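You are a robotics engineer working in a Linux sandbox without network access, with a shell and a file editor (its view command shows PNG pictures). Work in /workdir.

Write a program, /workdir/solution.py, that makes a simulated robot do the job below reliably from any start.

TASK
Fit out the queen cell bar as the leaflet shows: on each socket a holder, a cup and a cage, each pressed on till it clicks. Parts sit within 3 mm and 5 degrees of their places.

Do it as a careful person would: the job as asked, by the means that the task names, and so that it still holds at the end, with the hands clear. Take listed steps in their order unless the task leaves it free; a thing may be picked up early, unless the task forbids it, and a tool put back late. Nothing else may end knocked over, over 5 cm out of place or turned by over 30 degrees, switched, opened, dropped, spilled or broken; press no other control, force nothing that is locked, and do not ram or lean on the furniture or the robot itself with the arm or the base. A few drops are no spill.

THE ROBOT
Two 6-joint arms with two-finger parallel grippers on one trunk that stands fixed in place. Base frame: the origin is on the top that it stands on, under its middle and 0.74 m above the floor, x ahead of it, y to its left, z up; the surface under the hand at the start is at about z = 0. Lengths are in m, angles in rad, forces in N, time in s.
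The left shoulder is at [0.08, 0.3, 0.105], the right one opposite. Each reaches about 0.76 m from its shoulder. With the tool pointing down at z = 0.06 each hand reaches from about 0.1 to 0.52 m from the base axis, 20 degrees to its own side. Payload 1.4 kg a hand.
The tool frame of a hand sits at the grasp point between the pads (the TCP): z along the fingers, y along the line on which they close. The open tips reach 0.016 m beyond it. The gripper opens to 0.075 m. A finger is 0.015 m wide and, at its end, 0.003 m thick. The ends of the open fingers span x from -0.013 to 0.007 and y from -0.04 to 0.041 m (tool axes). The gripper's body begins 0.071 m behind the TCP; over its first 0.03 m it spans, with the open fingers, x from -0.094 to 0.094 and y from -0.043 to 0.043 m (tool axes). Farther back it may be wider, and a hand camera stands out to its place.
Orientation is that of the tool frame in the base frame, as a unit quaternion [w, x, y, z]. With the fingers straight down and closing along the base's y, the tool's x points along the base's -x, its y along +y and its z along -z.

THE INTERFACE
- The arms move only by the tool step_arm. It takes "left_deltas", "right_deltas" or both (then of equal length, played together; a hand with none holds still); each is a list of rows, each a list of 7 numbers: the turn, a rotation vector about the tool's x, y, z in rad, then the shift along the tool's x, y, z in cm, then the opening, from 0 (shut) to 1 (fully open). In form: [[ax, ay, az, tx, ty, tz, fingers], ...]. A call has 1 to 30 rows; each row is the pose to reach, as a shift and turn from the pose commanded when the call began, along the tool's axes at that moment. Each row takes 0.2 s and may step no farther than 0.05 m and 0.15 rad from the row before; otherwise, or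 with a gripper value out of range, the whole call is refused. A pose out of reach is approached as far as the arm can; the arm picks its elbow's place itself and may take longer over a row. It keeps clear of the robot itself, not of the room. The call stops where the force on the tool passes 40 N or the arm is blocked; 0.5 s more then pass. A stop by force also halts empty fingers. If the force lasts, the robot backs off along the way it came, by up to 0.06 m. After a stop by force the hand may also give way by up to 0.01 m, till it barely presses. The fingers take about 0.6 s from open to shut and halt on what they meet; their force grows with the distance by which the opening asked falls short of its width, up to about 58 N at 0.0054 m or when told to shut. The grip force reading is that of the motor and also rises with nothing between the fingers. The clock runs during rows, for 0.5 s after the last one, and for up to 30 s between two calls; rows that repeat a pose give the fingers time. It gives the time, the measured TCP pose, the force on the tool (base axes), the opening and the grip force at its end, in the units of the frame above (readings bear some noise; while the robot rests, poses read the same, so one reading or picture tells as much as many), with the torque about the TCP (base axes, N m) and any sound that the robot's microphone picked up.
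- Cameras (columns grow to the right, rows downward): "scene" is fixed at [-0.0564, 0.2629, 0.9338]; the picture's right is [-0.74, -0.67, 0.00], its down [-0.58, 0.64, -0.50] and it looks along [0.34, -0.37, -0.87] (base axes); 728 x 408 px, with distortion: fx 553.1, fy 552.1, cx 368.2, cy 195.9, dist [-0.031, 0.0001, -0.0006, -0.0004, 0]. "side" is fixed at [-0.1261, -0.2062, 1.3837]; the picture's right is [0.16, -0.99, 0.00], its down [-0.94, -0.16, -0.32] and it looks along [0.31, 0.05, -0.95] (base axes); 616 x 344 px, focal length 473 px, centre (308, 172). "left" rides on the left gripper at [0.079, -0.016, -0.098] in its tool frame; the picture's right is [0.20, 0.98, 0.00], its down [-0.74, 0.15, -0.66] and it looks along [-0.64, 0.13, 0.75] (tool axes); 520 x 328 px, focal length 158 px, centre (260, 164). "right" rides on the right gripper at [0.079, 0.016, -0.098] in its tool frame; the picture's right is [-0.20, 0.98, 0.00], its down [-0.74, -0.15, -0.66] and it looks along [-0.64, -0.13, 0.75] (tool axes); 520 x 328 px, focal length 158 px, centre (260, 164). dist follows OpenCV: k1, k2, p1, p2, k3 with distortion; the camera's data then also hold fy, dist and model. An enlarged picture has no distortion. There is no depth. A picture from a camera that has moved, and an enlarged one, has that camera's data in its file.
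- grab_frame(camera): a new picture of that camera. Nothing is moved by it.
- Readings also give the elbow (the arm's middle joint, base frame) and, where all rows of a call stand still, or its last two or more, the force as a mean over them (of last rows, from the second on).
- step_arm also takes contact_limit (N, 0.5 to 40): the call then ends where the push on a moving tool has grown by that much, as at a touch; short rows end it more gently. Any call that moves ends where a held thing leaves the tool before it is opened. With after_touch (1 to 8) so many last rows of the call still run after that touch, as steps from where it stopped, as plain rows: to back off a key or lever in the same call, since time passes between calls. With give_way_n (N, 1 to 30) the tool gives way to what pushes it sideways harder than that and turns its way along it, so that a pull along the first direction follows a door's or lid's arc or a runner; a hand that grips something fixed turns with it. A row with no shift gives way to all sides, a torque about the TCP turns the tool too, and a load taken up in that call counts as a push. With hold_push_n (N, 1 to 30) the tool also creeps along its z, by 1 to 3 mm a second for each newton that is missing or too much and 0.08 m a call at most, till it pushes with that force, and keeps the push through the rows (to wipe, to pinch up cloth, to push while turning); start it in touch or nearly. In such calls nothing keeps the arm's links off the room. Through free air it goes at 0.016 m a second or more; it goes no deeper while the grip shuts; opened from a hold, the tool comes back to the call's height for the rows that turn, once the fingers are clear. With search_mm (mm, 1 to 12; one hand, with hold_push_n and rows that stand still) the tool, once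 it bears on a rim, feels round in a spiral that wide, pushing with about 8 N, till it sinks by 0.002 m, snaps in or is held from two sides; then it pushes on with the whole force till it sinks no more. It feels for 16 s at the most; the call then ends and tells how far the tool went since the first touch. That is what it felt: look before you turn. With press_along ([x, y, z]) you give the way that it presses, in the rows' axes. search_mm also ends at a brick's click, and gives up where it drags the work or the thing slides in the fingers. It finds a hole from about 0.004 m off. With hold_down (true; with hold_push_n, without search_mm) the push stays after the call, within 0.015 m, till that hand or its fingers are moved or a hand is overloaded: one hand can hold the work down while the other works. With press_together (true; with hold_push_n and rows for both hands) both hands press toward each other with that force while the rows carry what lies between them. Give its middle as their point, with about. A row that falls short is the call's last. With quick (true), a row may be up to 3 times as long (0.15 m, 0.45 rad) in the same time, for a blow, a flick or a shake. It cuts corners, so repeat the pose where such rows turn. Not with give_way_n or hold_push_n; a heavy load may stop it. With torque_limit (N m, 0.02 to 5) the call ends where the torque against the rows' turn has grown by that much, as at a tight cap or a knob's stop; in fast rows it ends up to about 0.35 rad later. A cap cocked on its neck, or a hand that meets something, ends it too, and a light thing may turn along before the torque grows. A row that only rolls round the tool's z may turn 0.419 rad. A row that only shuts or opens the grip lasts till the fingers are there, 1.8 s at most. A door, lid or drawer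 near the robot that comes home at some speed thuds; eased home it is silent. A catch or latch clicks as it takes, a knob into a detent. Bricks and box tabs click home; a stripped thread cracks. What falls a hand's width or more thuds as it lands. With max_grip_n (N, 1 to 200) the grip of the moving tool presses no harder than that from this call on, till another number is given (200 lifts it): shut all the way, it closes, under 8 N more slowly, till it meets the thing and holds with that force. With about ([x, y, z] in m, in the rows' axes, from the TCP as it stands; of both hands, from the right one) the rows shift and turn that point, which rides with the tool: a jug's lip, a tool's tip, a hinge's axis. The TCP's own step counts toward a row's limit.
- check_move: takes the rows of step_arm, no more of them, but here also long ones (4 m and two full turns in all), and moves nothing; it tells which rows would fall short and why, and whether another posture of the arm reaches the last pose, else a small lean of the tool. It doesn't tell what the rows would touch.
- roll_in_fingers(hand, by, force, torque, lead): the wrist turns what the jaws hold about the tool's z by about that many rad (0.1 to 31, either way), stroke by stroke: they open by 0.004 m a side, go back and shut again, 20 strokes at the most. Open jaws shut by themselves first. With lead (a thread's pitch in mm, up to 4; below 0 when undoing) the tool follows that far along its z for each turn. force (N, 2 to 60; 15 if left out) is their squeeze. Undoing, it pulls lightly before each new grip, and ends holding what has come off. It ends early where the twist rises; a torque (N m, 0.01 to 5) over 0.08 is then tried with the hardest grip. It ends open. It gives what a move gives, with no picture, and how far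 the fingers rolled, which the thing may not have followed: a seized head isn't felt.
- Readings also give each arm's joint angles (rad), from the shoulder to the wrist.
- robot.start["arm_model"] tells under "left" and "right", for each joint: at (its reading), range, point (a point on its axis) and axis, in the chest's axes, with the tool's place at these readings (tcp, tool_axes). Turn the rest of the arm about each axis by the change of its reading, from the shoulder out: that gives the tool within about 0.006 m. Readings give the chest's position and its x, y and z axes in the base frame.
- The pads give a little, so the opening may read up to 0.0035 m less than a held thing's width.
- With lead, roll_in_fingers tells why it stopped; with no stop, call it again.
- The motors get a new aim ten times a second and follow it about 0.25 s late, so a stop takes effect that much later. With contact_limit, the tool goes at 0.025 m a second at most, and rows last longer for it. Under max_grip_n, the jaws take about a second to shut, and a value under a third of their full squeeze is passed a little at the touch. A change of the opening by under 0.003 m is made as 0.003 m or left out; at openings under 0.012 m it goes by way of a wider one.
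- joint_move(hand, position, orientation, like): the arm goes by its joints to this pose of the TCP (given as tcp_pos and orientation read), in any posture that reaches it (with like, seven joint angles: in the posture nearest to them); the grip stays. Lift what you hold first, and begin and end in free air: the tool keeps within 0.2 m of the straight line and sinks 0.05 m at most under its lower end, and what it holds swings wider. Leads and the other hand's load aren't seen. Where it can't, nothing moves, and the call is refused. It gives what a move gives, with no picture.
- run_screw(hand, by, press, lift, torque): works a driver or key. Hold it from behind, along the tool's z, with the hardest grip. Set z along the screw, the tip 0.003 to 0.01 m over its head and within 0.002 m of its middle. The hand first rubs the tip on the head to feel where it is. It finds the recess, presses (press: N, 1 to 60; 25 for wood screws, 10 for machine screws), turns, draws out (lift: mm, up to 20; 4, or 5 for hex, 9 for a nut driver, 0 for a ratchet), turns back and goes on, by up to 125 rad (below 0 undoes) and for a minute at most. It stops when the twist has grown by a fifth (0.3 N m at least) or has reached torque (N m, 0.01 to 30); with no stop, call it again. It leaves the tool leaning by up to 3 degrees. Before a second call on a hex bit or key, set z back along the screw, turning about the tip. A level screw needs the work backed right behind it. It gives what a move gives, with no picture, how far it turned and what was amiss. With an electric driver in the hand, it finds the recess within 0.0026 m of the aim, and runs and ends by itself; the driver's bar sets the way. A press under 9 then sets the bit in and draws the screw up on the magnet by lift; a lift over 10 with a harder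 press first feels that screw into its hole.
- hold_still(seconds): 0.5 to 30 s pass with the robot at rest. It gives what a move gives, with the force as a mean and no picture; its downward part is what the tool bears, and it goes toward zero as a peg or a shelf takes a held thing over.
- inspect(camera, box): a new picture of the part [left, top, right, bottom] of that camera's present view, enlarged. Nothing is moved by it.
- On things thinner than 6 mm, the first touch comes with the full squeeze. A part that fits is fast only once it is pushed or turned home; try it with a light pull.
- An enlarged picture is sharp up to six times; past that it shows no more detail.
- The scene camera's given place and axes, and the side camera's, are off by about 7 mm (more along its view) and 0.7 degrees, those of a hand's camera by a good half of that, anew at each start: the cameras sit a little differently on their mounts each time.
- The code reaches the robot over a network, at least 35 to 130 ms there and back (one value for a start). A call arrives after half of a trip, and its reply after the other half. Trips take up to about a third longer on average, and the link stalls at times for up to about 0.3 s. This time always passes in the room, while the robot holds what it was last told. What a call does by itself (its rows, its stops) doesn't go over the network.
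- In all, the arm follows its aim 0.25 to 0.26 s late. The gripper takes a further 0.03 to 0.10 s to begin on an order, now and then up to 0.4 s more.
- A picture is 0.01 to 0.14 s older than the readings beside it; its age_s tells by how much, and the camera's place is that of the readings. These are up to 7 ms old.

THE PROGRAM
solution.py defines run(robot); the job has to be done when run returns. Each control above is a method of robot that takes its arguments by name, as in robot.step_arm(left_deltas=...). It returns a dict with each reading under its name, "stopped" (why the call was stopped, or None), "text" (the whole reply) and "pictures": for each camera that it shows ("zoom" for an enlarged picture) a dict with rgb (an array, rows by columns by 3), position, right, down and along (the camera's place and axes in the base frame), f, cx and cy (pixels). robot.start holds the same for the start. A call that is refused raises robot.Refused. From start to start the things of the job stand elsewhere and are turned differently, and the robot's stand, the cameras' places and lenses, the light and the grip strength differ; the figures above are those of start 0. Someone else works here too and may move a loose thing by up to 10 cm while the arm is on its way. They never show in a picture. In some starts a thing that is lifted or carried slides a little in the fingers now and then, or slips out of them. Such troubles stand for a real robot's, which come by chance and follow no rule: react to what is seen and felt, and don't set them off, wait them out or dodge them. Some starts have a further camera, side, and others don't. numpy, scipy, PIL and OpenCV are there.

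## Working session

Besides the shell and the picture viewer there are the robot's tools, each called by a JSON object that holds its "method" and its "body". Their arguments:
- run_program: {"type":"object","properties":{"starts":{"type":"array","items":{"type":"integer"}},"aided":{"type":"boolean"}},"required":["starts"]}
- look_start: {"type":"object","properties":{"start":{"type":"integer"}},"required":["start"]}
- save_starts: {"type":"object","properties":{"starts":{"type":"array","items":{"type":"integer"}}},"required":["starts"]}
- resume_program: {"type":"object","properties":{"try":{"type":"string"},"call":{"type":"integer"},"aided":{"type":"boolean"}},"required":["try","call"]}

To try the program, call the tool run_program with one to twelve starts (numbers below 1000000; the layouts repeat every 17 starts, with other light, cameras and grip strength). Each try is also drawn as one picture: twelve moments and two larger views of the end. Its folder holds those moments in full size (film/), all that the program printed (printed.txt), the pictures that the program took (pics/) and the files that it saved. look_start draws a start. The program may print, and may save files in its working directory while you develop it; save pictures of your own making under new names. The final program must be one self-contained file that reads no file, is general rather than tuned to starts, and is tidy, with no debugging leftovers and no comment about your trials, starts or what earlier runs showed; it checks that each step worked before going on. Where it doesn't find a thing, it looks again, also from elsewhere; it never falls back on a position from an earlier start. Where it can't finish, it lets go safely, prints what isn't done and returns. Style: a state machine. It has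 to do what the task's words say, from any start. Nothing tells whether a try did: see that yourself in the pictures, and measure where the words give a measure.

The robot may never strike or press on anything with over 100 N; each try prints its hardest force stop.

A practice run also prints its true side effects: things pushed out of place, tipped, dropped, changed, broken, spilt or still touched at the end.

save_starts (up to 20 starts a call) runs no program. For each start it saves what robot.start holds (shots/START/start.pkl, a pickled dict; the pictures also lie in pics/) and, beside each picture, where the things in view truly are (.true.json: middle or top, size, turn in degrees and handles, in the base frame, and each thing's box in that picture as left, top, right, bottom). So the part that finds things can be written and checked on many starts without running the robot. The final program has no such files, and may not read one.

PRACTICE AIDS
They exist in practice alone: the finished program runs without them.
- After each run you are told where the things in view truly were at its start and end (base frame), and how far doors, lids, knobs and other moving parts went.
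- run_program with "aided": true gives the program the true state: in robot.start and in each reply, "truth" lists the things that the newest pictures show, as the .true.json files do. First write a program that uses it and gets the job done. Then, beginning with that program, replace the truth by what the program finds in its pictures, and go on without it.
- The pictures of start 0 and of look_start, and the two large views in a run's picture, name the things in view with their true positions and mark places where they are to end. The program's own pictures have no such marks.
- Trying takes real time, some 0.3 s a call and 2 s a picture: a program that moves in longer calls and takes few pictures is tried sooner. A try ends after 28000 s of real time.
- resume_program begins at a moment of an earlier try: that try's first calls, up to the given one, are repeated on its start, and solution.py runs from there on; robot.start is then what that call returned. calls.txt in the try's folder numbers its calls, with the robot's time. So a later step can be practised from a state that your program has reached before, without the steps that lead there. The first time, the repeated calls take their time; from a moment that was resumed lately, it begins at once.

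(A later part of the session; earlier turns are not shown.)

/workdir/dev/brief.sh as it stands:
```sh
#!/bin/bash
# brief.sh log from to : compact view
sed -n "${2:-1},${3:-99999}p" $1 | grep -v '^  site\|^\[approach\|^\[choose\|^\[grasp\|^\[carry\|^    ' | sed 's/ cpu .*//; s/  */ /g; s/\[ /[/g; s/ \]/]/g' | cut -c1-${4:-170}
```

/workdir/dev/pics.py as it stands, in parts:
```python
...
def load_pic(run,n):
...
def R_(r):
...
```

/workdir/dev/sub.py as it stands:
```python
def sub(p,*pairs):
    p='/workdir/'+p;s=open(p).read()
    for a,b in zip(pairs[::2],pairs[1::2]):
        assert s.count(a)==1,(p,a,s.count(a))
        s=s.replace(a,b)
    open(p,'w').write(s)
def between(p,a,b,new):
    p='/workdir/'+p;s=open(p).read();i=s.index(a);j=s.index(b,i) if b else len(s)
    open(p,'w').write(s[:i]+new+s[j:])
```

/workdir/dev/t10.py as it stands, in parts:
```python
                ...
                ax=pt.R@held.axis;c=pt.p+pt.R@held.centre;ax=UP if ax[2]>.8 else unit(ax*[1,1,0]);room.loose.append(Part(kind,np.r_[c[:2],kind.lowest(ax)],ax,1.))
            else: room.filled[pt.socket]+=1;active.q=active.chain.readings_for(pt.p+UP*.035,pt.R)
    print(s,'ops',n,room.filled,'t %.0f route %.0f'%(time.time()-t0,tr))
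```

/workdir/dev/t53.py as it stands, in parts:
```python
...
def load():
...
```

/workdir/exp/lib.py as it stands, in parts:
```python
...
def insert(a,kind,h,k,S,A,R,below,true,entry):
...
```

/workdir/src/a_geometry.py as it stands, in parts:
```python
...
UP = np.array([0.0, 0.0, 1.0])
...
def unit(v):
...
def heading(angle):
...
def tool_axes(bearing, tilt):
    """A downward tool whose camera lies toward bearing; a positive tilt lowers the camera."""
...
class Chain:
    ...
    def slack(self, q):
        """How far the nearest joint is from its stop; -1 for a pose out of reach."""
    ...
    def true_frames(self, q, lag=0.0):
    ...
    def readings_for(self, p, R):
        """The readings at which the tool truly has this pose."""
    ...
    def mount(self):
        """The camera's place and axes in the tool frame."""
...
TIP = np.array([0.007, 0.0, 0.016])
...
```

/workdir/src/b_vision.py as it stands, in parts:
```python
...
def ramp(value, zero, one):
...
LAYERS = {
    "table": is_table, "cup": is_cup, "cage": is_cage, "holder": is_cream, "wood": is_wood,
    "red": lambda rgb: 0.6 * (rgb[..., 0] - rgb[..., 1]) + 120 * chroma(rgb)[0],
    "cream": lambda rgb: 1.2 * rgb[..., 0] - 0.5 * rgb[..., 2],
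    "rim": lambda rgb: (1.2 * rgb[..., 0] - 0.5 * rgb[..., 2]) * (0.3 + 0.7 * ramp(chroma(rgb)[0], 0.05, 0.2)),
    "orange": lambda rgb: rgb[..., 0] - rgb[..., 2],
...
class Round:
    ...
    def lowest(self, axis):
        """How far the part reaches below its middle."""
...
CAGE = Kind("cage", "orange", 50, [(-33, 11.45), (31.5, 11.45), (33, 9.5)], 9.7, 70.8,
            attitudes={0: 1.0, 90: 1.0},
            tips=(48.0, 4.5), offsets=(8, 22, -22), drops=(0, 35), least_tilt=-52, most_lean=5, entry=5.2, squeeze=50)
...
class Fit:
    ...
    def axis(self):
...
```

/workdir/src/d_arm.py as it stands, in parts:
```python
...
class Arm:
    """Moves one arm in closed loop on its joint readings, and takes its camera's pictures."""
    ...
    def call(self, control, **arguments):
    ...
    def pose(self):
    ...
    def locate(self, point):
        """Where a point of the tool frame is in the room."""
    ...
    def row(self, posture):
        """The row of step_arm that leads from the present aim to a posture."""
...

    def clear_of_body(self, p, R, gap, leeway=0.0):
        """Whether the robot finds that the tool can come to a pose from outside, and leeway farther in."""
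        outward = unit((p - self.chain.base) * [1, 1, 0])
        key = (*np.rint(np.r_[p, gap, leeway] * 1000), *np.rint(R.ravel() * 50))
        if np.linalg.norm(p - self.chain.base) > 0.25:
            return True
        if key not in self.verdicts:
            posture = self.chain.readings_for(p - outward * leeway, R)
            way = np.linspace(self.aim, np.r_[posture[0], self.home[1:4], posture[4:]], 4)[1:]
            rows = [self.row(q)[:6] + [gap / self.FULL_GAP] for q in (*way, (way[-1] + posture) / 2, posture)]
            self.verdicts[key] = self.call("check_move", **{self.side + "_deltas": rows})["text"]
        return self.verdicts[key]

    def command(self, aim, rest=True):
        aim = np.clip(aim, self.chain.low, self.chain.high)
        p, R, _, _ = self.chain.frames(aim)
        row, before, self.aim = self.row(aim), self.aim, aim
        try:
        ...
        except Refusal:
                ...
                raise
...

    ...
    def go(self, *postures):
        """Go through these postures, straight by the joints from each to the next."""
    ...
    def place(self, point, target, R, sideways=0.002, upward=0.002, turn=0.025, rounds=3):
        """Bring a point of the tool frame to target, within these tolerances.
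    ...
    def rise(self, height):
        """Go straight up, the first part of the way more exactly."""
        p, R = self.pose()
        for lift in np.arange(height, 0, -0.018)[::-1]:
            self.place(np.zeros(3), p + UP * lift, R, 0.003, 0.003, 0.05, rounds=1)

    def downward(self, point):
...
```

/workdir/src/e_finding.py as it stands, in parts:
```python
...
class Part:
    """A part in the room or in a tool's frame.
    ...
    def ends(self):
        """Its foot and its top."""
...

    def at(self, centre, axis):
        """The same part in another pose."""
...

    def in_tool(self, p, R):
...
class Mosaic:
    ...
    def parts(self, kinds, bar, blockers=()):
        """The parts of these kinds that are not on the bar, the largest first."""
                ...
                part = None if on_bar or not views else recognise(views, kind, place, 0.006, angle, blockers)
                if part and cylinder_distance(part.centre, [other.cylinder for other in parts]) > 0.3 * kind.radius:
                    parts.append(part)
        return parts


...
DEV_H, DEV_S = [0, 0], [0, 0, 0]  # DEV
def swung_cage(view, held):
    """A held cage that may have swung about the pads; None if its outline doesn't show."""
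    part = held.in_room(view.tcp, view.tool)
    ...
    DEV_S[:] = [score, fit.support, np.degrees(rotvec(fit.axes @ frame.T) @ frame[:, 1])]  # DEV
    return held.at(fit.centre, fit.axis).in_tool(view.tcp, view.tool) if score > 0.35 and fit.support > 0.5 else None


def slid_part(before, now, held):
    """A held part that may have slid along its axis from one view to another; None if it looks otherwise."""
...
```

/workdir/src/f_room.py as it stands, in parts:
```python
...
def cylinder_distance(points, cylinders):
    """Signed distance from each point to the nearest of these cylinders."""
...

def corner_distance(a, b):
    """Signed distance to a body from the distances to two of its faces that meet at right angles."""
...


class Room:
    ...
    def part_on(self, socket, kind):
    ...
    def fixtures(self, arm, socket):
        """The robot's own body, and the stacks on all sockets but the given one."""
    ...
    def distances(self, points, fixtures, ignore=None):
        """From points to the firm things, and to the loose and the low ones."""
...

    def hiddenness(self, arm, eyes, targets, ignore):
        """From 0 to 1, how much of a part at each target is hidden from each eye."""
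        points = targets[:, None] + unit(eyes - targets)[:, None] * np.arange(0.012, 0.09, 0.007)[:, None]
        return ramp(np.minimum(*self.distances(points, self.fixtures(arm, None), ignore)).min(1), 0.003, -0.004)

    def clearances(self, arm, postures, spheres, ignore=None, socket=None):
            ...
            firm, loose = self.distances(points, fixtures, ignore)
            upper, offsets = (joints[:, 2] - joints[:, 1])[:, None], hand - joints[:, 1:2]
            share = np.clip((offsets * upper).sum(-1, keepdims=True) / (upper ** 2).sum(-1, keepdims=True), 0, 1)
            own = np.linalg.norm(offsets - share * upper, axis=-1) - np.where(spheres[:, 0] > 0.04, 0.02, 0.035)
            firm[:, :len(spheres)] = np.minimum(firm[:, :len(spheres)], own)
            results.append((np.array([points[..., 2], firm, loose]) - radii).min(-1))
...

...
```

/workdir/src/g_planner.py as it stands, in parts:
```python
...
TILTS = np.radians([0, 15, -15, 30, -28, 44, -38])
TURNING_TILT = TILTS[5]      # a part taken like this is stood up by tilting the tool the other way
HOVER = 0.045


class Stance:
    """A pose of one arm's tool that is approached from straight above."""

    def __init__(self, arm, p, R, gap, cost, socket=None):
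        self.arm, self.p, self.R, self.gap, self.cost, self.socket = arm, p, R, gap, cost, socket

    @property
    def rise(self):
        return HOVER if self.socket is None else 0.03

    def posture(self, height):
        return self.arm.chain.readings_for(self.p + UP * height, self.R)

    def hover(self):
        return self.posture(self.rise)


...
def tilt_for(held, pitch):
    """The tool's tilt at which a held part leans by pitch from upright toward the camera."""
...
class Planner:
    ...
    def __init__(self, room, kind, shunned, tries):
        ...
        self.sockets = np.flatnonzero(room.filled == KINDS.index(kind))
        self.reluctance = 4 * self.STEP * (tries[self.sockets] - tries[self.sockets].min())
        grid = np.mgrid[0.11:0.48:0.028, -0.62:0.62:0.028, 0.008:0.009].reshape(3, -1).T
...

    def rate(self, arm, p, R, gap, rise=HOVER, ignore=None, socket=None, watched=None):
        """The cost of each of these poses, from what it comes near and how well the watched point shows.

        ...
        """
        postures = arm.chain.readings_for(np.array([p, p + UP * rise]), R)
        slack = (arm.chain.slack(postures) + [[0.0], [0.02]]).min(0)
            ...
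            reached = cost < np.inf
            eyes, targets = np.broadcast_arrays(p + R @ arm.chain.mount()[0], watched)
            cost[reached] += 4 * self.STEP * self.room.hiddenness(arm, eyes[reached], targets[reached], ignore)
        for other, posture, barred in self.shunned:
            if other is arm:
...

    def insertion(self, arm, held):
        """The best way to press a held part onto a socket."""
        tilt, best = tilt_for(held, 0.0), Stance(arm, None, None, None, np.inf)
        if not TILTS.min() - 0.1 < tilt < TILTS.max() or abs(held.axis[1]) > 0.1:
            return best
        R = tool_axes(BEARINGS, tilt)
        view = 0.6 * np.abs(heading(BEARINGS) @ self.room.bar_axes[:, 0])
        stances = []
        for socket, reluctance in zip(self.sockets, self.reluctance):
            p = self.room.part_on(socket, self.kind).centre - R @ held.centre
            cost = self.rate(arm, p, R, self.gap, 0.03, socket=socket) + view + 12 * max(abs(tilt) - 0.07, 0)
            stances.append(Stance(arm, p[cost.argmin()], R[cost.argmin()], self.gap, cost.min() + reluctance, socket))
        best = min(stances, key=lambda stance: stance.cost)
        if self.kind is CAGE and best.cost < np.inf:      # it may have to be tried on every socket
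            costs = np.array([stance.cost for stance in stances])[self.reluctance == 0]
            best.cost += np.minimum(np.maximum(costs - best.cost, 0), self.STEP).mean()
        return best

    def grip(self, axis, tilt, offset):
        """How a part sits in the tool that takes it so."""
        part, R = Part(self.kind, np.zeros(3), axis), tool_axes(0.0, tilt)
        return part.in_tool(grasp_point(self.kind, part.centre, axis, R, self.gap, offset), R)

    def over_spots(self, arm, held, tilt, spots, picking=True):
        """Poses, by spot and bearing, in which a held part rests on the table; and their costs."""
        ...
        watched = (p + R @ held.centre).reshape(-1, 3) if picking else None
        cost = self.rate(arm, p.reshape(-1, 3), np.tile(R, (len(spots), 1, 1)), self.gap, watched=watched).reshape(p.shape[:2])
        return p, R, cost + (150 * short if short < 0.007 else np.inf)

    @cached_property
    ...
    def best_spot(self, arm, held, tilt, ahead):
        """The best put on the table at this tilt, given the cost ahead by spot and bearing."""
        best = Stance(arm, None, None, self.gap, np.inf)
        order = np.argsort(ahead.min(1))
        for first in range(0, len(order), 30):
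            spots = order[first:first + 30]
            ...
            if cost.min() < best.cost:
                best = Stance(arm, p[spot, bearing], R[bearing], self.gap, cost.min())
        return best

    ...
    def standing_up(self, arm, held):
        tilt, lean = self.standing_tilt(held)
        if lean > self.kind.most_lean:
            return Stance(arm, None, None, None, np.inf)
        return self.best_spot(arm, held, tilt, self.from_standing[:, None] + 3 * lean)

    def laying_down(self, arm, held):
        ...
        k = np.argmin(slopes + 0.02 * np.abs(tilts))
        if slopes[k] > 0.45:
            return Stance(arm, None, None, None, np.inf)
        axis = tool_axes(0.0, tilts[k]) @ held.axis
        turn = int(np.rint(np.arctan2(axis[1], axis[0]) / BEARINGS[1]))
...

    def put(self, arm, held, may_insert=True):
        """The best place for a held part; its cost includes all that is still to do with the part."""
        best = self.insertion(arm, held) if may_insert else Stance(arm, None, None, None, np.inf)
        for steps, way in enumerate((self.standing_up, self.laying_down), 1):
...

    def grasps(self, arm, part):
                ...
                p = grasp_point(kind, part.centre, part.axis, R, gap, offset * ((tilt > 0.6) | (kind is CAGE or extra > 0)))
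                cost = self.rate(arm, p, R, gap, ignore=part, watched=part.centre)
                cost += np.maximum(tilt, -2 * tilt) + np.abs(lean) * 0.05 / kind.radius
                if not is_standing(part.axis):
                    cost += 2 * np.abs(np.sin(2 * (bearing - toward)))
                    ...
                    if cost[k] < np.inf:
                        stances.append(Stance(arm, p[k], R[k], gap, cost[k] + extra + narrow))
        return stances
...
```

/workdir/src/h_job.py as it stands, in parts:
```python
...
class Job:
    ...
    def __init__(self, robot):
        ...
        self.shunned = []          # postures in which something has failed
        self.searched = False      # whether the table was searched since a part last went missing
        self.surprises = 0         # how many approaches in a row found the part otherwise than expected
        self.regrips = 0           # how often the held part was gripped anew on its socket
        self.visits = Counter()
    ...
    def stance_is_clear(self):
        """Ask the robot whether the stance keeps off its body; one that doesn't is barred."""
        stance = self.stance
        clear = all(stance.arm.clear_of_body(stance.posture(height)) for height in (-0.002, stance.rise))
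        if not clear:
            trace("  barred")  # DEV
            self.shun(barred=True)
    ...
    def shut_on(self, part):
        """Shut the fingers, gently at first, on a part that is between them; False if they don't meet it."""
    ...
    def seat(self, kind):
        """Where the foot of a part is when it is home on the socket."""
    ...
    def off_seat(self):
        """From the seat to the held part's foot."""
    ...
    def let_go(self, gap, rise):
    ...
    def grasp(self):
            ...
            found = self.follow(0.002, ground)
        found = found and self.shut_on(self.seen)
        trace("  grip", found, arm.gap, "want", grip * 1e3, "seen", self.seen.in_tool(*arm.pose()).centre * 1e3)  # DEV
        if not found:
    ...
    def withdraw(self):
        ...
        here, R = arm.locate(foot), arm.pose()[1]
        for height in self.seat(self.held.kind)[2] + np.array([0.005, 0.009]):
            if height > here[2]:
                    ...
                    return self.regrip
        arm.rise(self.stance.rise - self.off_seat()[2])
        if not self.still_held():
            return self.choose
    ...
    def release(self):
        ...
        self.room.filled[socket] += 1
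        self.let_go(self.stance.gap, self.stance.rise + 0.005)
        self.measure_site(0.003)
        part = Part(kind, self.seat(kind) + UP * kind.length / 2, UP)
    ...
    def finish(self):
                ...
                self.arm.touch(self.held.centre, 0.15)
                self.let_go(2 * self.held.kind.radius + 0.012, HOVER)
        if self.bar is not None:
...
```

```bash
cd /workdir && python3 - <<'E'
import sys; sys.path.insert(0,'dev')
from sub import sub,between
s=open('src/d_arm.py').read()
a=s.index('    def clear_of_body');b=s.index('    def command')
s=s[:a]+'''    def above(self, p, R, height):
        """The place at a height over p. Near the arm's base, the way up bends back, away from the camera."""
        outward, back = (p - self.chain.base) * [1, 1, 0], -unit(R[..., 0] * [1, 1, 0])
        bend = ramp(np.linalg.norm(outward, axis=-1), 0.13, 0.1) * ((outward * back).sum(-1) > 0)
        return p + UP * height + back * (bend * np.clip(1.5 * (height - 0.018), 0, 0.04))[..., None]

    def clear_of_body(self, p, R, rise, leeway=0.0):
        """Whether the robot finds that the tool can come down to a pose, even if that is leeway nearer to it."""
        outward = (p - self.chain.base) * [1, 1, 0]
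        if np.linalg.norm(outward) > 0.25:
            return True
        key = (*np.rint(np.r_[p, leeway] * 1000), *np.rint(R.ravel() * 50))
        if key not in self.verdicts:
            places = np.array([self.above(p, R, height) for height in (rise, 0.018, -0.002)])
            down = self.chain.readings_for(places - unit(outward) * leeway, R)
            way = np.linspace(self.aim, np.r_[down[0, 0], self.home[1:4], down[0, 4:]], 4)[1:]
            self.verdicts[key] = self.chain.slack(down).min() > 0 and "short" not in self.call(
                "check_move", **{self.side + "_deltas": [self.row(q) for q in (*way, (way[-1] + down[0]) / 2, *down)]})["text"]
        return self.verdicts[key]

'''+s[b:]
open('src/d_arm.py','w').write(s)
sub('src/d_arm.py','''        """Go straight up, the first part of the way more exactly."""
        p, R = self.pose()
        for lift in np.arange(height, 0, -0.018)[::-1]:
            self.place(np.zeros(3), p + UP * lift, R, 0.003, 0.003, 0.05, rounds=1)
''','''        """Go up, the first part of the way more exactly."""
        p, R = self.pose()
        for lift in np.arange(height, 0, -0.018)[::-1]:
            self.place(np.zeros(3), self.above(p, R, lift), R, 0.003, 0.003, 0.05, rounds=1)
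''')
sub('src/f_room.py','''def corner_distance(a, b):''','''def upper_arm_distance(points, joints):
    """From points to the middle line of the upper arm, for each of a stack of postures."""
    upper, offsets = (joints[:, 2] - joints[:, 1])[:, None], points - joints[:, 1:2]
    share = np.clip((offsets * upper).sum(-1, keepdims=True) / (upper ** 2).sum(-1, keepdims=True), 0, 1)
    return np.linalg.norm(offsets - share * upper, axis=-1)


def corner_distance(a, b):''','''    def hiddenness(self, arm, eyes, targets, ignore):
        """From 0 to 1, how much of a part at each target is hidden from each eye."""
        points = targets[:, None] + unit(eyes - targets)[:, None] * np.arange(0.012, 0.09, 0.007)[:, None]
        return ramp(np.minimum(*self.distances(points, self.fixtures(arm, None), ignore)).min(1), 0.003, -0.004)
''','''    def hiddenness(self, arm, postures, targets, ignore, socket):
        """From 0 to 1, how much of a part at each target is hidden from the camera in each posture."""
        p, R, joints, _ = arm.chain.true_frames(postures)
        sight = unit(p + R @ arm.chain.mount()[0] - targets)
        points = targets[:, None] + sight[:, None] * np.arange(0.012, 0.12, 0.007)[:, None]
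        firm, loose = self.distances(points, self.fixtures(arm, socket), ignore)
        return ramp(np.min([firm, loose, upper_arm_distance(points, joints) - 0.035], (0, 2)), 0.003, -0.004)
''','''            upper, offsets = (joints[:, 2] - joints[:, 1])[:, None], hand - joints[:, 1:2]
            share = np.clip((offsets * upper).sum(-1, keepdims=True) / (upper ** 2).sum(-1, keepdims=True), 0, 1)
            own = np.linalg.norm(offsets - share * upper, axis=-1) - np.where(spheres[:, 0] > 0.04, 0.02, 0.035)
''','''            own = upper_arm_distance(hand, joints) - np.where(spheres[:, 0] > 0.04, 0.02, 0.035)
''')
sub('src/g_planner.py','''HOVER = 0.045


class Stance:
    """A pose of one arm's tool that is approached from straight above."""

    def __init__(self, arm, p, R, gap, cost, socket=None):
        self.arm, self.p, self.R, self.gap, self.cost, self.socket = arm, p, R, gap, cost, socket

    @property
    def rise(self):
        return HOVER if self.socket is None else 0.03

    def posture(self, height):
        return self.arm.chain.readings_for(self.p + UP * height, self.R)

    def hover(self):
        return self.posture(self.rise)
''','''HOVER, SOCKET_HOVER = 0.045, 0.03


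class Stance:
    """A pose of one arm's tool that is approached from rise above it."""

    def __init__(self, arm=None, p=None, R=None, gap=None, rise=None, cost=np.inf, socket=None):
        self.arm, self.p, self.R, self.gap, self.rise, self.cost, self.socket = arm, p, R, gap, rise, cost, socket

    def hover(self):
        return self.arm.chain.readings_for(self.arm.above(self.p, self.R, self.rise), self.R)

    def is_clear(self, leeway=0.0):
        return self.arm.clear_of_body(self.p, self.R, self.rise, leeway)


def headroom(held, R):
    """How far the tool must rise for its fingertips to be well over the part that they are on."""
    return max(HOVER, R[2] @ (held.centre - TIP * [0, 0, 1]) + held.kind.lowest(R @ held.axis) + 0.025)
''','''    def rate(self, arm, p, R, gap, rise=HOVER, ignore=None, socket=None, watched=None):''','''    def rate(self, arm, p, R, gap, rise, ignore=None, socket=None, watched=None):''',
'''np.array([p, p + UP * rise]), R)''','''np.array([p, arm.above(p, R, rise)]), R)''',
'''            eyes, targets = np.broadcast_arrays(p + R @ arm.chain.mount()[0], watched)
            cost[reached] += 4 * self.STEP * self.room.hiddenness(arm, eyes[reached], targets[reached], ignore)
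''','''            targets = np.broadcast_to(watched, p.shape)[reached]
            cost[reached] += 4 * self.STEP * self.room.hiddenness(arm, postures[0, reached], targets, ignore, socket)
''','''self.reluctance = 4 * self.STEP''','''self.reluctance = 8 * self.STEP''')
s=open('src/g_planner.py').read()
a=s.index('    def insertion');b=s.index('    def grip')
s=s[:a]+'''    def insertion(self, arm, held):
        """The best way to press a held part onto a socket that the robot finds clear of its body."""
        tilt, best = tilt_for(held, 0.0), Stance()
        if not TILTS.min() - 0.1 < tilt < TILTS.max() or abs(held.axis[1]) > 0.1:
            return best
        bearings = np.arange(48) * np.pi / 24
        R = tool_axes(bearings, tilt)
        seats = [self.room.part_on(socket, self.kind) for socket in self.sockets]
        costs = np.array([self.rate(arm, seat.centre - R @ held.centre, R, self.gap, SOCKET_HOVER, socket=socket,
                                    watched=seat.ends[0] + UP * 0.012) for socket, seat in zip(self.sockets, seats)])
        costs += 0.6 * np.abs(heading(bearings) @ self.room.bar_axes[:, 0]) + 12 * max(abs(tilt) - 0.07, 0)
        costs += self.reluctance[:, None]
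        for i, k in zip(*np.unravel_index(np.argsort(costs, axis=None), costs.shape)):
            if costs[i, k] >= best.cost:
                break
            stance = Stance(arm, seats[i].centre - R[k] @ held.centre, R[k], self.gap, SOCKET_HOVER, costs[i, k], self.sockets[i])
            if not stance.is_clear(0.004):
                stance.cost += self.STEP if stance.is_clear(0.001) else np.inf
            best = min(best, stance, key=lambda stance: stance.cost)
        if self.kind is CAGE and best.cost < np.inf:      # it may have to be tried on every socket
            best.cost += np.clip(costs.min(1)[self.reluctance == 0] - best.cost, 0, self.STEP).mean()
        return best

'''+s[b:]
open('src/g_planner.py','w').write(s)
sub('src/g_planner.py','''        cost = self.rate(arm, p.reshape(-1, 3), np.tile(R, (len(spots), 1, 1)), self.gap, watched=watched).reshape(p.shape[:2])
        return p, R, cost + (150 * short if short < 0.007 else np.inf)
''','''        cost = self.rate(arm, p.reshape(-1, 3), np.tile(R, (len(spots), 1, 1)), self.gap, headroom(held, R[0]), watched=watched)
        return p, R, cost.reshape(p.shape[:2]) + (150 * short if short < 0.007 else np.inf)
''','''        best = Stance(arm, None, None, self.gap, np.inf)
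        order = np.argsort(ahead.min(1))
''','''        best, order = Stance(), np.argsort(ahead.min(1))
''','''Stance(arm, p[spot, bearing], R[bearing], self.gap, cost.min())''','''Stance(arm, p[spot, bearing], R[bearing], self.gap, headroom(held, R[0]), cost.min())''',
'''        if lean > self.kind.most_lean:
            return Stance(arm, None, None, None, np.inf)
''','''        if lean > self.kind.most_lean:
            return Stance()
''','''        if slopes[k] > 0.45:
            return Stance(arm, None, None, None, np.inf)
''','''        if slopes[k] > 0.45:
            return Stance()
''','''if may_insert else Stance(arm, None, None, None, np.inf)''','''if may_insert else Stance()''',
'''                cost = self.rate(arm, p, R, gap, ignore=part, watched=part.centre)
                cost += np.maximum(tilt, -2 * tilt) + np.abs(lean) * 0.05 / kind.radius
''','''                rise = headroom(part.in_tool(p[0], R[0]), R[0])
                cost = self.rate(arm, p, R, gap, rise, ignore=part, watched=part.centre)
                cost += np.maximum(tilt, -2 * tilt) + (lean * 0.06 / kind.radius) ** 2
''','''Stance(arm, p[k], R[k], gap, cost[k] + extra + narrow)''','''Stance(arm, p[k], R[k], gap, rise, cost[k] + extra + narrow)''')
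sub('src/h_job.py','''        stance = self.stance
        clear = all(stance.arm.clear_of_body(stance.posture(height)) for height in (-0.002, stance.rise))
        if not clear:
''','''        clear = self.stance.is_clear(0.001)
        if not clear:
''','''        self.let_go(self.stance.gap, self.stance.rise + 0.005)
''','''        self.let_go(self.stance.gap, headroom(self.held, self.stance.R) - 0.007)
''','''        self.searched = False
        self.let_go(gap, self.stance.rise)
''','''        self.searched = False
        self.let_go(gap, headroom(self.held, self.stance.R))
''','''        arm.rise(self.stance.rise - self.off_seat()[2])
''','''        arm.place(foot, np.r_[here[:2], self.seat(self.held.kind)[2] + 0.018], R, 0.002, 0.002, 0.04, rounds=2)
        arm.go(self.stance.hover())
''','''self.let_go(2 * self.held.kind.radius + 0.012, HOVER)''','''self.let_go(2 * self.held.kind.radius + 0.012, headroom(self.held, self.arm.pose()[1]))''')
E
grep -n "HOVER\|\.posture(" src/*.py; cat dev/t51.py | head -40; cat dev/t46.py; for i in $(seq 0 16); do python3 - <<E
import json,glob
for f in sorted(glob.glob('/workdir/shots/$i/pics/*.true.json')):
    d=json.load(open(f)); d=d if isinstance(d,list) else d.get('things',d)
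    b=[t for t in d if 'bar' in t['name']]
    if b: print($i,b[0].get('centre',b[0].get('middle')));break
else: print($i,'?')
E
done
```

```text
src/d_arm.py:30:        self.home, self.verdicts = self.posture(0, 0.22, 0.16), {}
src/g_planner.py:8:HOVER, SOCKET_HOVER = 0.045, 0.03
src/g_planner.py:26:    return max(HOVER, R[2] @ (held.centre - TIP * [0, 0, 1]) + held.kind.lowest(R @ held.axis) + 0.025)
src/g_planner.py:100:        costs = np.array([self.rate(arm, seat.centre - R @ held.centre, R, self.gap, SOCKET_HOVER, socket=socket,
src/g_planner.py:107:            stance = Stance(arm, seats[i].centre - R[k] @ held.centre, R[k], self.gap, SOCKET_HOVER, costs[i, k], self.sockets[i])
src/h_job.py:178:                arm.go(arm.posture(*lookout + (self.visits["survey"] > 1) * RANDOM.normal(0, [5, 0, 0, 0.1, 0.1, 0.2])))
src/h_job.py:208:                goals = np.array([arm.posture(*row) for row in varied])
from pics import *
data=[]
for r in ('21_5','21_4','17_0','17_4','17_7'):
    run=R_(r);first=None
    for f in sorted(glob.glob(run+'/dbg/*.pkl')):
        d=pickle.load(open(f,'rb'));n=int(f[-8:-4])
        if d['shape']!='cage' or d['tag'] not in('gripped','held'): continue
        v,d=load_pic(run,n);old=Part(CAGE,d['centre'],d['axes'][:,2])
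        t=min([t for t in d['truth'] if t['name'].endswith('cage')],key=lambda t:np.linalg.norm(np.array(t['centre'])-d['offset']-old.centre));tc=np.array(t['centre'])-d['offset']
        if d['tag']=='gripped': first=old.in_tool(v.tcp,v.tool);v0=v;continue
        if first: data.append((r,n,v0,v,first,tc))
out=[]
for r,n,v0,v,first,tc in data:
    h=slid_part(v0,v,first);h=swung_cage(v,h or first)
    out.append([n,*DEV_H,*DEV_S,(tc-(h or first).in_room(v.tcp,v.tool).centre)[2]*1e3]);v.layers.clear()
a=np.array(out);print(len(a))
for k,nm in enumerate('like second slide score sup swing dz'.split()): print(nm,np.percentile(a[:,k+1],[0,2,10,50,90,98,100]))
print('margin',np.percentile(a[:,1]-a[:,2],[0,2,10,50]))
print(a[(np.abs(a[:,3])>.9)|(a[:,1]<.35)|(a[:,5]<.65)])
from common import *
exec(open('trace.py').read().split('def run(')[0]); 
def trace(*a): print(*a)
def job_at(run,call):
    class Rb: start=pickle.load(open(run+'/start.pkl','rb'))
    job=Job(Rb); name,d,dev=pickle.load(open(f'{run}/ck/{call}.pkl','rb')); DEV.update(dev); dev_unpack(job,d); return job
if __name__=='__main__':
    run='/workdir/runs/017_start7'
    job=job_at(run,2136);arm=job.arm
    st=job.planner(job.held).put(arm,job.held,False);print(desc(st),arm.q,st.hover())
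    sp=hand_spheres(arm.chain,arm.gap,job.held)
    rt=job.room.route(arm,st.hover(),sp);print(np.array(rt))
    P=np.vstack([np.linspace(a,b,8) for a,b in zip([arm.q]+rt,rt)])
    for q,c in zip(P,job.room.clearances(arm,P,sp).T): print(q,arm.chain.pose(q)[0]*1e3,c*1e3)
    j2=job_at(run,2146);print(j2.arm.q,j2.arm.pose()[0]*1e3,j2.room.clearances(j2.arm,j2.arm.q[None],sp).T*1e3)
0 ?
1 ?
2 [0.235, -0.23, 0.024]
3 ?
4 [0.235, -0.18, 0.024]
5 ?
6 [0.235, -0.18, 0.024]
7 [0.235, 0.17, 0.024]
8 ?
9 [0.235, -0.13, 0.024]
10 ?
11 [0.235, -0.23, 0.024]
12 ?
13 ?
14 ?
15 ?
16 ?
```

```bash
cd /workdir && python3 - <<'E'
import sys; sys.path.insert(0,'dev')
from sub import sub,between
sub('src/h_job.py','''        for height in self.seat(self.held.kind)[2] + np.array([0.005, 0.009]):''','''        for height in self.seat(self.held.kind)[2] + np.array([0.005, 0.009, 0.018]):''',
'''        arm.place(foot, np.r_[here[:2], self.seat(self.held.kind)[2] + 0.018], R, 0.002, 0.002, 0.04, rounds=2)
''','')
E
cd dev; cat > t58.py <<'E'
from pics import *
data=[]
for r in ('24_3','24_8','24_6','21_4','24_2'):
    run=R_(r);first=None
    for f in sorted(glob.glob(run+'/dbg/*.pkl')):
        d=pickle.load(open(f,'rb'));n=int(f[-8:-4])
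        if d['shape']!='cage' or d['tag'] not in('gripped','held'): continue
        v,d=load_pic(run,n);old=Part(CAGE,d['centre'],d['axes'][:,2])
        if d['tag']=='gripped': first=old.in_tool(v.tcp,v.tool);v0=v;continue
        if first: data.append((r,n,v,slid_part(v0,v,first) or first));v.layers.clear()
V={'old':lambda c:c[...,0]-c[...,2],
 'mix':lambda c:.5*(c[...,0]-c[...,2])+70*np.log((c[...,0]+15)/(c[...,2]+15)),
 'log':lambda c:140*np.log((c[...,0]+15)/(c[...,2]+15)),
 'yel':lambda c:.4*(c[...,0]-c[...,2])+130*np.log((c[...,1]+15)/(c[...,2]+15))}
base=None
for nm,f in V.items():
    LAYERS['orange']=f;out=[]
    for r,n,v,h in data:
        g=swung_cage(v,h);out.append([*DEV_S,*(g or h).ends[0]*1e3]);v.layers.clear()
    a=np.array(out);base=a if base is None else base
    print(nm,len(a),'score',np.percentile(a[:,0],[0,2,10,50]),'sup',np.percentile(a[:,1],[0,2,10,50]),'swing',np.percentile(a[:,2],[0,2,10,50,90,98,100]),'foot',np.median(a[:,3:]-base[:,3:],0))
E
python3 t58.py
```

```text
old 274 score [0.13 0.3  0.46 0.64] sup [0.38 0.67 0.78 0.96] swing [-4.68 -0.19 -0.01  0.13  0.36  0.49  0.63] foot [0. 0. 0.]
mix 274 score [0.2  0.34 0.5  0.66] sup [0.42 0.64 0.76 0.93] swing [-3.59 -0.21 -0.08  0.08  0.32  0.48  0.61] foot [-0.02 -0.01  0.05]
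log 274 score [0.28 0.35 0.5  0.66] sup [0.42 0.63 0.72 0.87] swing [-4.63 -0.34 -0.18  0.01  0.27  0.49  0.69] foot [-0.06 -0.01  0.07]
yel 274 score [0.15 0.29 0.44 0.59] sup [0.41 0.61 0.77 0.93] swing [-4.74 -0.25 -0.13  0.04  0.29  0.43  0.57] foot [-0.1  -0.01  0.14]
```

```bash
cd /workdir && python3 - <<'E'
import sys; sys.path.insert(0,'dev')
from sub import sub,between
sub('src/e_finding.py','''    """A held cage that may have swung about the pads; None if its outline doesn't show."""''','''    """A held cage that may have swung about the pads, as far as its outline shows."""''',
'''if score > 0.35 and fit.support > 0.5 else None''','''if score > 0.25 and fit.support > 0.6 else held''',
'''                if part and cylinder_distance(part.centre, [other.cylinder for other in parts]) > 0.3 * kind.radius:
                    parts.append(part)
''','''                if part and part.distance_to(parts) > 0.3 * kind.radius and part.distance_to(blockers) > 0.8 * kind.radius:
                    parts.append(part)
''','''    def at(self, centre, axis):''','''    def distance_to(self, parts):
        """From its middle to the nearest of these parts."""
        return cylinder_distance(self.centre, [part.cylinder for part in parts])

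    def at(self, centre, axis):''')
sub('src/h_job.py','''        found = found and self.shut_on(self.seen)
''','''        tips = min(arm.locate(np.array([x, 0.0, 0.0165]))[2] for x in (0.007, -0.005))
        found = found and (standing or tips < self.seen.centre[2] - 0.0025) and self.shut_on(self.seen)
''')
E
cd dev; cat >> common.py <<'E'
def _fake_clear(self,p,R,rise,leeway=0.): return True
Arm.clear_of_body=_fake_clear
E
sed -i 's/active.q=active.chain.readings_for(pt.p+UP\*.035,pt.R)/active.q=pt.hover()/' t10.py; python3 t10.py 3 4 0 7 14 15 1
```

```text
  holder r p[219. 137.  20.] b0 t-15 l0 g36 c1.0 sNone -> r p[ 137. -286.   46.] b150 t-14 l0 g36 c3.7 s3 3 3 t0.6 0.6 0.1
  cup r p[ 225. -283.   25.] b195 t-15 l0 g24 c0.6 sNone -> r p[ 138. -286.   63.] b158 t-15 l0 g24 c3.8 s3 1 3 t0.6 0.5 0.0
  cage r p[ 222. -172.   64.] b105 t-0 l0 g35 c0.0 sNone -> r p[ 135. -342.  102.] b120 t-0 l0 g35 c3.5 s4 3 3 t0.6 0.5 0.0
  cage r p[ 222. -175.   30.] b90 t-15 l0 g35 c1.6 sNone -> r p[ 138. -286.   68.] b165 t-15 l0 g35 c3.8 s3 3 3 t1.0 0.7 0.0
3 ops 31 [3 3 3 3 3] t 46 route 2
  holder r p[430.  60.  20.] b345 t-15 l0 g36 c1.3 sNone -> r p[ 222. -239.   46.] b180 t-15 l0 g36 c2.2 s3 1 3 t0.4 0.0 0.1
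4 ops 31 [3 3 3 3 3] t 33 route 3
0 ops 30 [3 3 3 3 3] t 24 route 2
  cage l p[293.  24.  20.] b75 t44 l0 g29 c3.2 sNone -> l p[331. 286.  62.] b285 t-47 l0 g35 c3.3 sNone 3 3 t1.2 0.7 0.0
7 ops 32 [3 3 3 3 3] t 27 route 1
14 ops 31 [3 3 3 3 3] t 23 route 1
15 ops 32 [3 3 3 3 3] t 29 route 2
  cup r p[ 293. -169.   18.] b199 t-15 l0 g24 c6.9 sNone -> r p[ 166. -162.   18.] b270 t-18 l0 g24 c7.7 sNone 3 3 t0.5 0.5 0.1
  cage r p[ 302. -263.   19.] b107 t-0 l-10 g29 c3.3 sNone -> r p[172. -39.  22.] b255 t6 l0 g35 c7.2 sNone 3 3 t1.5 1.3 0.2
1 ops 31 [3 3 3 3 3] t 32 route 2
```

```bash
cd /workdir && for s in 1 2 6 8; do echo "== $s"; grep -n "REFUSED\|stopped\|no route\|barred\|recover\|LOST\|UNSEEN\|RETAKE\|NOT SEATED\|\[search\|grip False\|NO touch\|on rim\|felt\|regrip\|thud" runs/024_start$s/log.txt | cut -c1-190; done
```

```text
== 1
440:  grip False 0.0008 want [ 0.35  0.   15.69] seen [-0.13  0.51 15.94]
444:  UNSEEN #174 [ 222.41 -422.45    5.9 ] moved [0. 0. 0.] turned 0 ev 1.50 was 1.50 face [24.57  2.59] TRUE-est [80.01  3.21  0.1 ] tilt 90
446:[search] call 1534 t 1278 cpu 70 mem 262 filled [2 2 2 2 1]
462:  grip False 0.0180 want [ 0.3  -0.   15.64] seen [-0.17  2.5  13.42]
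485:  grip False 0.0238 want [ 0.35 -0.   15.69] seen [11.78  4.52  2.37]
622:  NO touch [ 0.   -2.05 -3.87 -4.38 -8.   -8.45]
== 2
360:  grip False 0.0241 want [ 0.35  0.   15.69] seen [-3.39  1.48 18.1 ]
369:  grip False 0.0241 want [ 1.89 -0.   17.28] seen [-0.49 -0.52 17.4 ]
379:  grip False 0.0241 want [ 1.89 -0.   17.28] seen [ 0.35  0.93 18.91]
413:REFUSED joint_move it found no way there; nothing moved
414:REFUSED joint_move it found no way there; nothing moved
415:REFUSED joint_move it found no way there; nothing moved
416:REFUSED joint_move it found no way there; nothing moved
478:REFUSED joint_move it found no way there; nothing moved
479:REFUSED joint_move it found no way there; nothing moved
480:REFUSED joint_move it found no way there; nothing moved
481:REFUSED joint_move it found no way there; nothing moved
673:  grip False 0.0350 want [-4.1  -0.   17.56] seen [10.36 -1.04 26.59]
981:  UNSEEN #402 [ 348.23 -659.76   14.02] moved [0. 0. 0.] turned 0 ev 0.20 was 0.20 face [ 0.72  0.44 -0.  ] TRUE-est [-56.24 279.77  -3.02] tilt 90
989:  grip False 0.0350 want [-6.27 -0.   12.81] seen [-6.05  5.83 14.84]
== 6
295:  barred
298:  barred
336:  grip False 0.0240 want [ 0.5  0.  16.8] seen [ 3.01  3.46 17.99]
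351:  NO touch [  0.    -0.58  -3.92  -6.67  -9.65 -10.07]
490:  barred
537:REFUSED joint_move it found no way there; nothing moved
538:REFUSED joint_move it found no way there; nothing moved
542:  barred
545:  barred
638:  grip False 0.0348 want [18.36  0.   -2.37] seen [18.48 -2.37  0.64]
== 8
245:  grip False 0.0232 want [ 0.34 -0.   15.67] seen [ 8.23 -4.19  6.29]
293:  >on rim by readings [ 1.97 -1.98  5.75] cup miss [ 1.77 -2.33  6.73] centre [ 1.83 -2.39  6.73] tilt 1.2 cam [-1.   -0.01] TRUE [ 2. -2.  5.] tilt 0
294:  felt [ 2.04 -2.62  5.42] [-4.8, 3.1, 9.1] 0
300:  held #132 like 0.78 second 0.49 slide 0.2  RETAKE gap 11.0 TRUE-est [-0.32  2.06 -1.91] tilt 2
620:REFUSED joint_move it found no way there; nothing moved
621:REFUSED joint_move it found no way there; nothing moved
622:REFUSED joint_move it found no way there; nothing moved
623:REFUSED joint_move it found no way there; nothing moved
625:REFUSED joint_move it found no way there; nothing moved
626:REFUSED joint_move it found no way there; nothing moved
627:REFUSED joint_move it found no way there; nothing moved
628:REFUSED joint_move it found no way there; nothing moved
631:REFUSED joint_move it found no way there; nothing moved
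731:  grip False 0.0350 want [-4.05 -0.   17.61] seen [12.76  3.69 30.85]
739:  UNSEEN #313 [ 433.89 -150.98   11.55] moved [0. 0. 0.] turned 0 ev 0.50 was 0.50 face [33.38  0.99] TRUE-est [ 3.34  2.23 -0.55] tilt 90
741:[search] call 2408 t 2029 cpu 94 mem 261 filled [2 3 2 2 3]
977:REFUSED joint_move it found no way there; nothing moved
978:[recover] call 3233 t 2680 cpu 124 mem 266 filled [2 3 3 3 3]
1037:END [3 3 3 3 3] {'survey': 1, 'choose': 45, 'approach': 43, 'grasp': 33, 'carry': 40, 'align': 24, 'press': 19, 'release': 15, 'withdraw': 9, 'set_down': 16, 'search': 1, 'recover': 1, 
```

```bash
cd /workdir && B="bash dev/brief.sh"; $B runs/024_start1/log.txt 430 490 150; echo; $B runs/024_start2/log.txt 350 382 150; $B runs/024_start2/log.txt 666 674 150;  $B runs/024_start2/log.txt 978 990 150
```

```text
 touch [0. -2.63 -5.85 -6.32 -6.31] [-0.5, 0.5, 11.2]
 PLAN cup [222.41 -422.45 5.9] [-0.87 -0.5 -0.] r p[213. -428. 17.] b210 t44 l0 g24 c0.8 sNone
 seen #170 [217.1 -425.74 6.82] moved [-5.31 -3.29 0.92] turned 1 ev 1.00 was 1.43 face [24.57 2.59] TRUE-est [-0.68 6.5 -0.82] tilt 90
 follow #171 sup 0.94 n 85 [217.09 -426.25 6.34] tool [15.91 0.68 31.67] gamma 46.1 side 0.3 gap 24.0 TRUE-est [-0.66 7.01 -0.34] tilt 90
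 touch [0. -3.01 -5.87 -6.21 -6.22] [-3.1, -0.9, 10.8]
 follow #172 sup 0.81 n 86 [215.58 -427.21 6.16] tool [1.48 0.51 13.22] gamma 46.0 side 0.7 gap 24.2 TRUE-est [0.84 7.96 -0.16] tilt 90
 follow #173 sup 0.79 n 86 [215.87 -426.73 6.38] tool [-0.54 0.44 14.99] gamma 46.2 side -0.0 gap 24.0 TRUE-est [0.55 7.48 -0.38] tilt 90
 grip False 0.0008 want [0.35 0. 15.69] seen [-0.13 0.51 15.94]
 PLAN cup [222.41 -422.45 5.9] [-0.87 -0.5 -0.] r p[216. -426. 17.] b30 t-38 l0 g24 c1.4 sNone
 UNSEEN #174 [222.41 -422.45 5.9] moved [0. 0. 0.] turned 0 ev 1.50 was 1.50 face [24.57 2.59] TRUE-est [80.01 3.21 0.1] tilt 90
[search] call 1534 t 1278
bar [246.53 -179.71 25.21] offset [-10.42 -1.76 0.] true [235. -180. 24.] Counter({'cage': 5, 'cup': 1})
 PLAN cup [307.92 -419.98 4.45] [0.81 0.59 0.02] r p[299. -426. 16.] b216 t44 l0 g18 c3.1 sNone
 seen #175 [305.91 -424.22 5.85] moved [-2.01 -4.25 1.4] turned 5 ev 1.00 was 0.05 face [24.9 0.34] TRUE-est [-3.49 4.98 0.15] tilt 90
 follow #176 sup 0.94 n 86 [306.16 -423.97 5.97] tool [13.5 0.18 32.21] gamma -132.9 side 0.2 gap 18.0 TRUE-est [-3.74 4.73 0.03] tilt 90
 touch [0. -2.33 -5.53 -6.79 -6.64] [-4.0, -1.5, 8.5]
 follow #177 sup 0.38 n 64 [303.39 -422.75 5.85] tool [-0.17 2.5 13.42] gamma -133.1 side 10.8 gap 18.0 TRUE-est [-1.97 6.51 0.15] tilt 90
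 grip False 0.0180 want [0.3 -0. 15.64] seen [-0.17 2.5 13.42]
 PLAN cup [307.92 -419.98 4.45] [0.81 0.59 0.02] r p[302. -424. 16.] b36 t-0 l0 g18 c3.8 sNone
 seen #178 [309.05 -418.35 5.54] moved [1.12 1.63 1.09] turned 12 ev 0.36 was 1.05 face [7.91 1.48] TRUE-est [-7.62 2.1 0.46] tilt 90
 follow #179 sup 1.00 n 94 [310.1 -417.89 6.49] tool [8.98 -0.5 31.59] gamma 88.7 side -0.1 gap 18.0 TRUE-est [-8.68 1.65 -0.49] tilt 90
 touch [0. -1.95 -5.42 -7.74 -8.65 -8.66] [0.0, -0.6, 10.2]
 follow #180 sup 1.00 n 83 [310.9 -418.04 5.62] tool [7.26 -0.75 9.77] gamma 89.0 side -0.5 gap 18.0 TRUE-est [-9.47 1.8 0.38] tilt 90
 follow #181 sup 1.00 n 84 [311.55 -417.82 5.6] tool [7.27 -0.69 9.78] gamma 89.0 side -0.3 gap 18.0 TRUE-est [-10.13 1.58 0.4] tilt 90
 grip True 0.0108 want [7. -0. 11.17] seen [7.33 -0.74 9.77]
 PLAN cup [7.27 -0. 9.78] [1. -0. -0.02] r p[257. -422. 16.] b195 t-0 l0 g24 c7.7 sNone
[set_down] call 1734 t 1419
 touch [0. -2.01 -5.43 -6.95 -7.02] [-0.2, 0.8, 8.3]
 PLAN cup [249.54 -425.23 5.9] [-0.97 -0.26 0.] r p[239. -428. 17.] b195 t44 l0 g24 c0.8 sNone
 seen #183 [244.07 -421.46 6.47] moved [-5.47 3.77 0.57] turned 1 ev 1.00 was 0.85 face [24.3 4.] TRUE-est [-0.65 5.22 -0.47] tilt 90
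 follow #184 sup 0.95 n 86 [244.68 -421.55 6.01] tool [15.56 -1. 31.38] gamma 46.0 side 0.3 gap 23.8 TRUE-est [-1.26 5.3 -0.01] tilt 90
 touch [0. -2.68 -3.95 -4.52] [-2.8, -0.1, 9.2]
 follow #185 sup 0.16 n 85 [227.45 -420.45 7.18] tool [11.78 4.52 2.37] gamma 45.8 side -0.6 gap 23.8 TRUE-est [14.97 10.2 -1.18] tilt 90
 grip False 0.0238 want [0.35 -0. 15.69] seen [11.78 4.52 2.37]
 PLAN cup [249.54 -425.23 5.9] [-0.97 -0.26 0.] r p[243. -427. 17.] b15 t-38 l0 g24 c1.4 sNone
 seen #186 [248.05 -415.25 10.12] moved [-1.5 9.97 4.22] turned 179 ev 0.00 was 1.50 face [0.43 2.01] TRUE-est [-5.63 5.01 -4.12] tilt 90

[set_down] call 1140 t 904
 touch [0. -1.89 -5.68 -6.64 -6.65] [1.1, 0.4, 8.6]
 PLAN cup [333.64 -285.09 5.9] [-0.25 0.97 -0.] r p[331. -275. 17.] b105 t44 l0 g24 c0.8 sNone
 seen #140 [332.93 -278.95 6.39] moved [-0.71 6.14 0.49] turned 1 ev 1.00 was 0.85 face [23.88 2.96] TRUE-est [-1.94 -4.04 -0.39] tilt 90
 follow #141 sup 0.98 n 86 [333.19 -278.02 6.07] tool [16.23 0.82 31.] gamma 46.5 side -0.3 gap 24.1 TRUE-est [-2.2 -4.98 -0.07] tilt 90
 touch [0. -2.07 -4.63 -6.67 -7.22 -7.14] [0.6, 1.5, 7.4]
 follow #142 sup 0.41 n 86 [335.13 -282.59 5.52] tool [-3.39 1.48 18.1] gamma 46.3 side -2.5 gap 24.1 TRUE-est [-4.15 -0.4 0.48] tilt 90
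 grip False 0.0241 want [0.35 0. 15.69] seen [-3.39 1.48 18.1]
 PLAN cup [333.64 -285.09 5.9] [-0.25 0.97 -0.] r p[333. -274. 19.] b105 t43 l-10 g24 c2.7 sNone
 seen #143 [332.47 -280.36 6.46] moved [-1.17 4.73 0.56] turned 2 ev 1.00 was 1.50 face [23.31 3.2] TRUE-est [-1.48 -2.63 -0.46] tilt 90
 follow #144 sup 0.92 n 86 [332.51 -278.48 6.05] tool [18.37 5.83 31.22] gamma 46.1 side -0.4 gap 24.1 TRUE-est [-1.52 -4.51 -0.05] tilt 90
 touch [0. -1.69 -4.82 -6.84 -6.95 -7.69] [0.9, 1.7, 7.0]
 follow #145 sup 0.27 n 86 [333.32 -281.44 6.08] tool [-0.49 -0.52 17.4] gamma 45.8 side 1.2 gap 24.1 TRUE-est [-2.33 -1.55 -0.08] tilt 90
 grip False 0.0241 want [1.89 -0. 17.28] seen [-0.49 -0.52 17.4]
 PLAN cup [333.64 -285.09 5.9] [-0.25 0.97 -0.] r p[329. -275. 19.] b105 t43 l10 g24 c3.0 sNone
 seen #146 [333.29 -279.42 5.96] moved [-0.34 5.67 0.06] turned 1 ev 1.00 was 1.50 face [22.92 3.08] TRUE-est [-2.31 -3.57 0.04] tilt 90
 follow #147 sup 1.00 n 86 [333.83 -277.02 6.17] tool [17.87 -1. 30.75] gamma 46.2 side 0.0 gap 24.1 TRUE-est [-2.85 -5.97 -0.17] tilt 90
 touch [0. -2.75 -5.75 -6.83 -6.74] [-0.2, 2.7, 6.9]
 follow #148 sup 0.48 n 86 [334.93 -280.02 5.97] tool [-0.68 1.52 18.56] gamma 46.2 side 0.8 gap 24.1 TRUE-est [-3.94 -2.97 0.03] tilt 90
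 follow #149 sup 0.43 n 86 [334.87 -281.11 5.95] tool [0.35 0.93 18.91] gamma 45.6 side -0.6 gap 24.1 TRUE-est [-3.88 -1.88 0.05] tilt 90
 grip False 0.0241 want [1.89 -0. 17.28] seen [0.35 0.93 18.91]
 PLAN cup [333.64 -285.09 5.9] [-0.25 0.97 -0.] r p[334. -285. 17.] b285 t-0 l0 g24 c0.0 sNone
 touch [0. -0.91 -5.08 -8.28 -8.56 -8.56] [0.7, 0.4, 8.2]
 PLAN cage [334.71 -171.28 11.45] [0.5 0.87 0.] l p[342. -158. 21.] b60 t44 l0 g35 c1.8 sNone
 seen #271 [329.75 -172.53 12.26] moved [-4.97 -1.26 0.81] turned 1 ev 1.00 was 0.44 face [35.47 0.2] TRUE-est [3.24 0.54 -1.26] tilt 90
 follow #272 sup 0.03 n 115 [328.84 -169.37 11.69] tool [10.36 -1.04 26.59] gamma 46.3 side 0.3 gap 35.0 TRUE-est [-5.85 3.37 -0.69] tilt 90
 grip False 0.0350 want [-4.1 -0. 17.56] seen [10.36 -1.04 26.59]
 PLAN cage [348.23 -659.76 14.02] [0.63 -0.77 0.08] r p[342. -653. 24.] b130 t15 l0 g35 c0.8 sNone
 UNSEEN #402 [348.23 -659.76 14.02] moved [0. 0. 0.] turned 0 ev 0.20 was 0.20 face [0.72 0.44 -0.] TRUE-est [-56.24 279.77 -3.02] tilt 90
 PLAN cage [293.94 -381.2 9.21] [0.42 0.91 -0.01] r p[300. -373. 20.] b65 t15 l-10 g35 c2.1 sNone
 seen #403 [294.54 -379.35 10.83] moved [0.6 1.85 1.61] turned 1 ev 0.11 was 0.23 face [16.57 0.93] TRUE-est [-2.55 -0.64 0.17] tilt 90
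 follow #404 sup 0.95 n 103 [295.2 -379.26 11.06] tool [-0.03 6.2 32.64] gamma 75.7 side -0.1 gap 34.7 TRUE-est [-3.21 -0.73 -0.06] tilt 90
 follow #405 sup 0.15 n 98 [295.66 -380.12 10.63] tool [-6.05 5.83 14.84] gamma 76.1 side -7.3 gap 35.0 TRUE-est [-5.68 1.13 1.37] tilt 90
 grip False 0.0350 want [-6.27 -0. 12.81] seen [-6.05 5.83 14.84]
```

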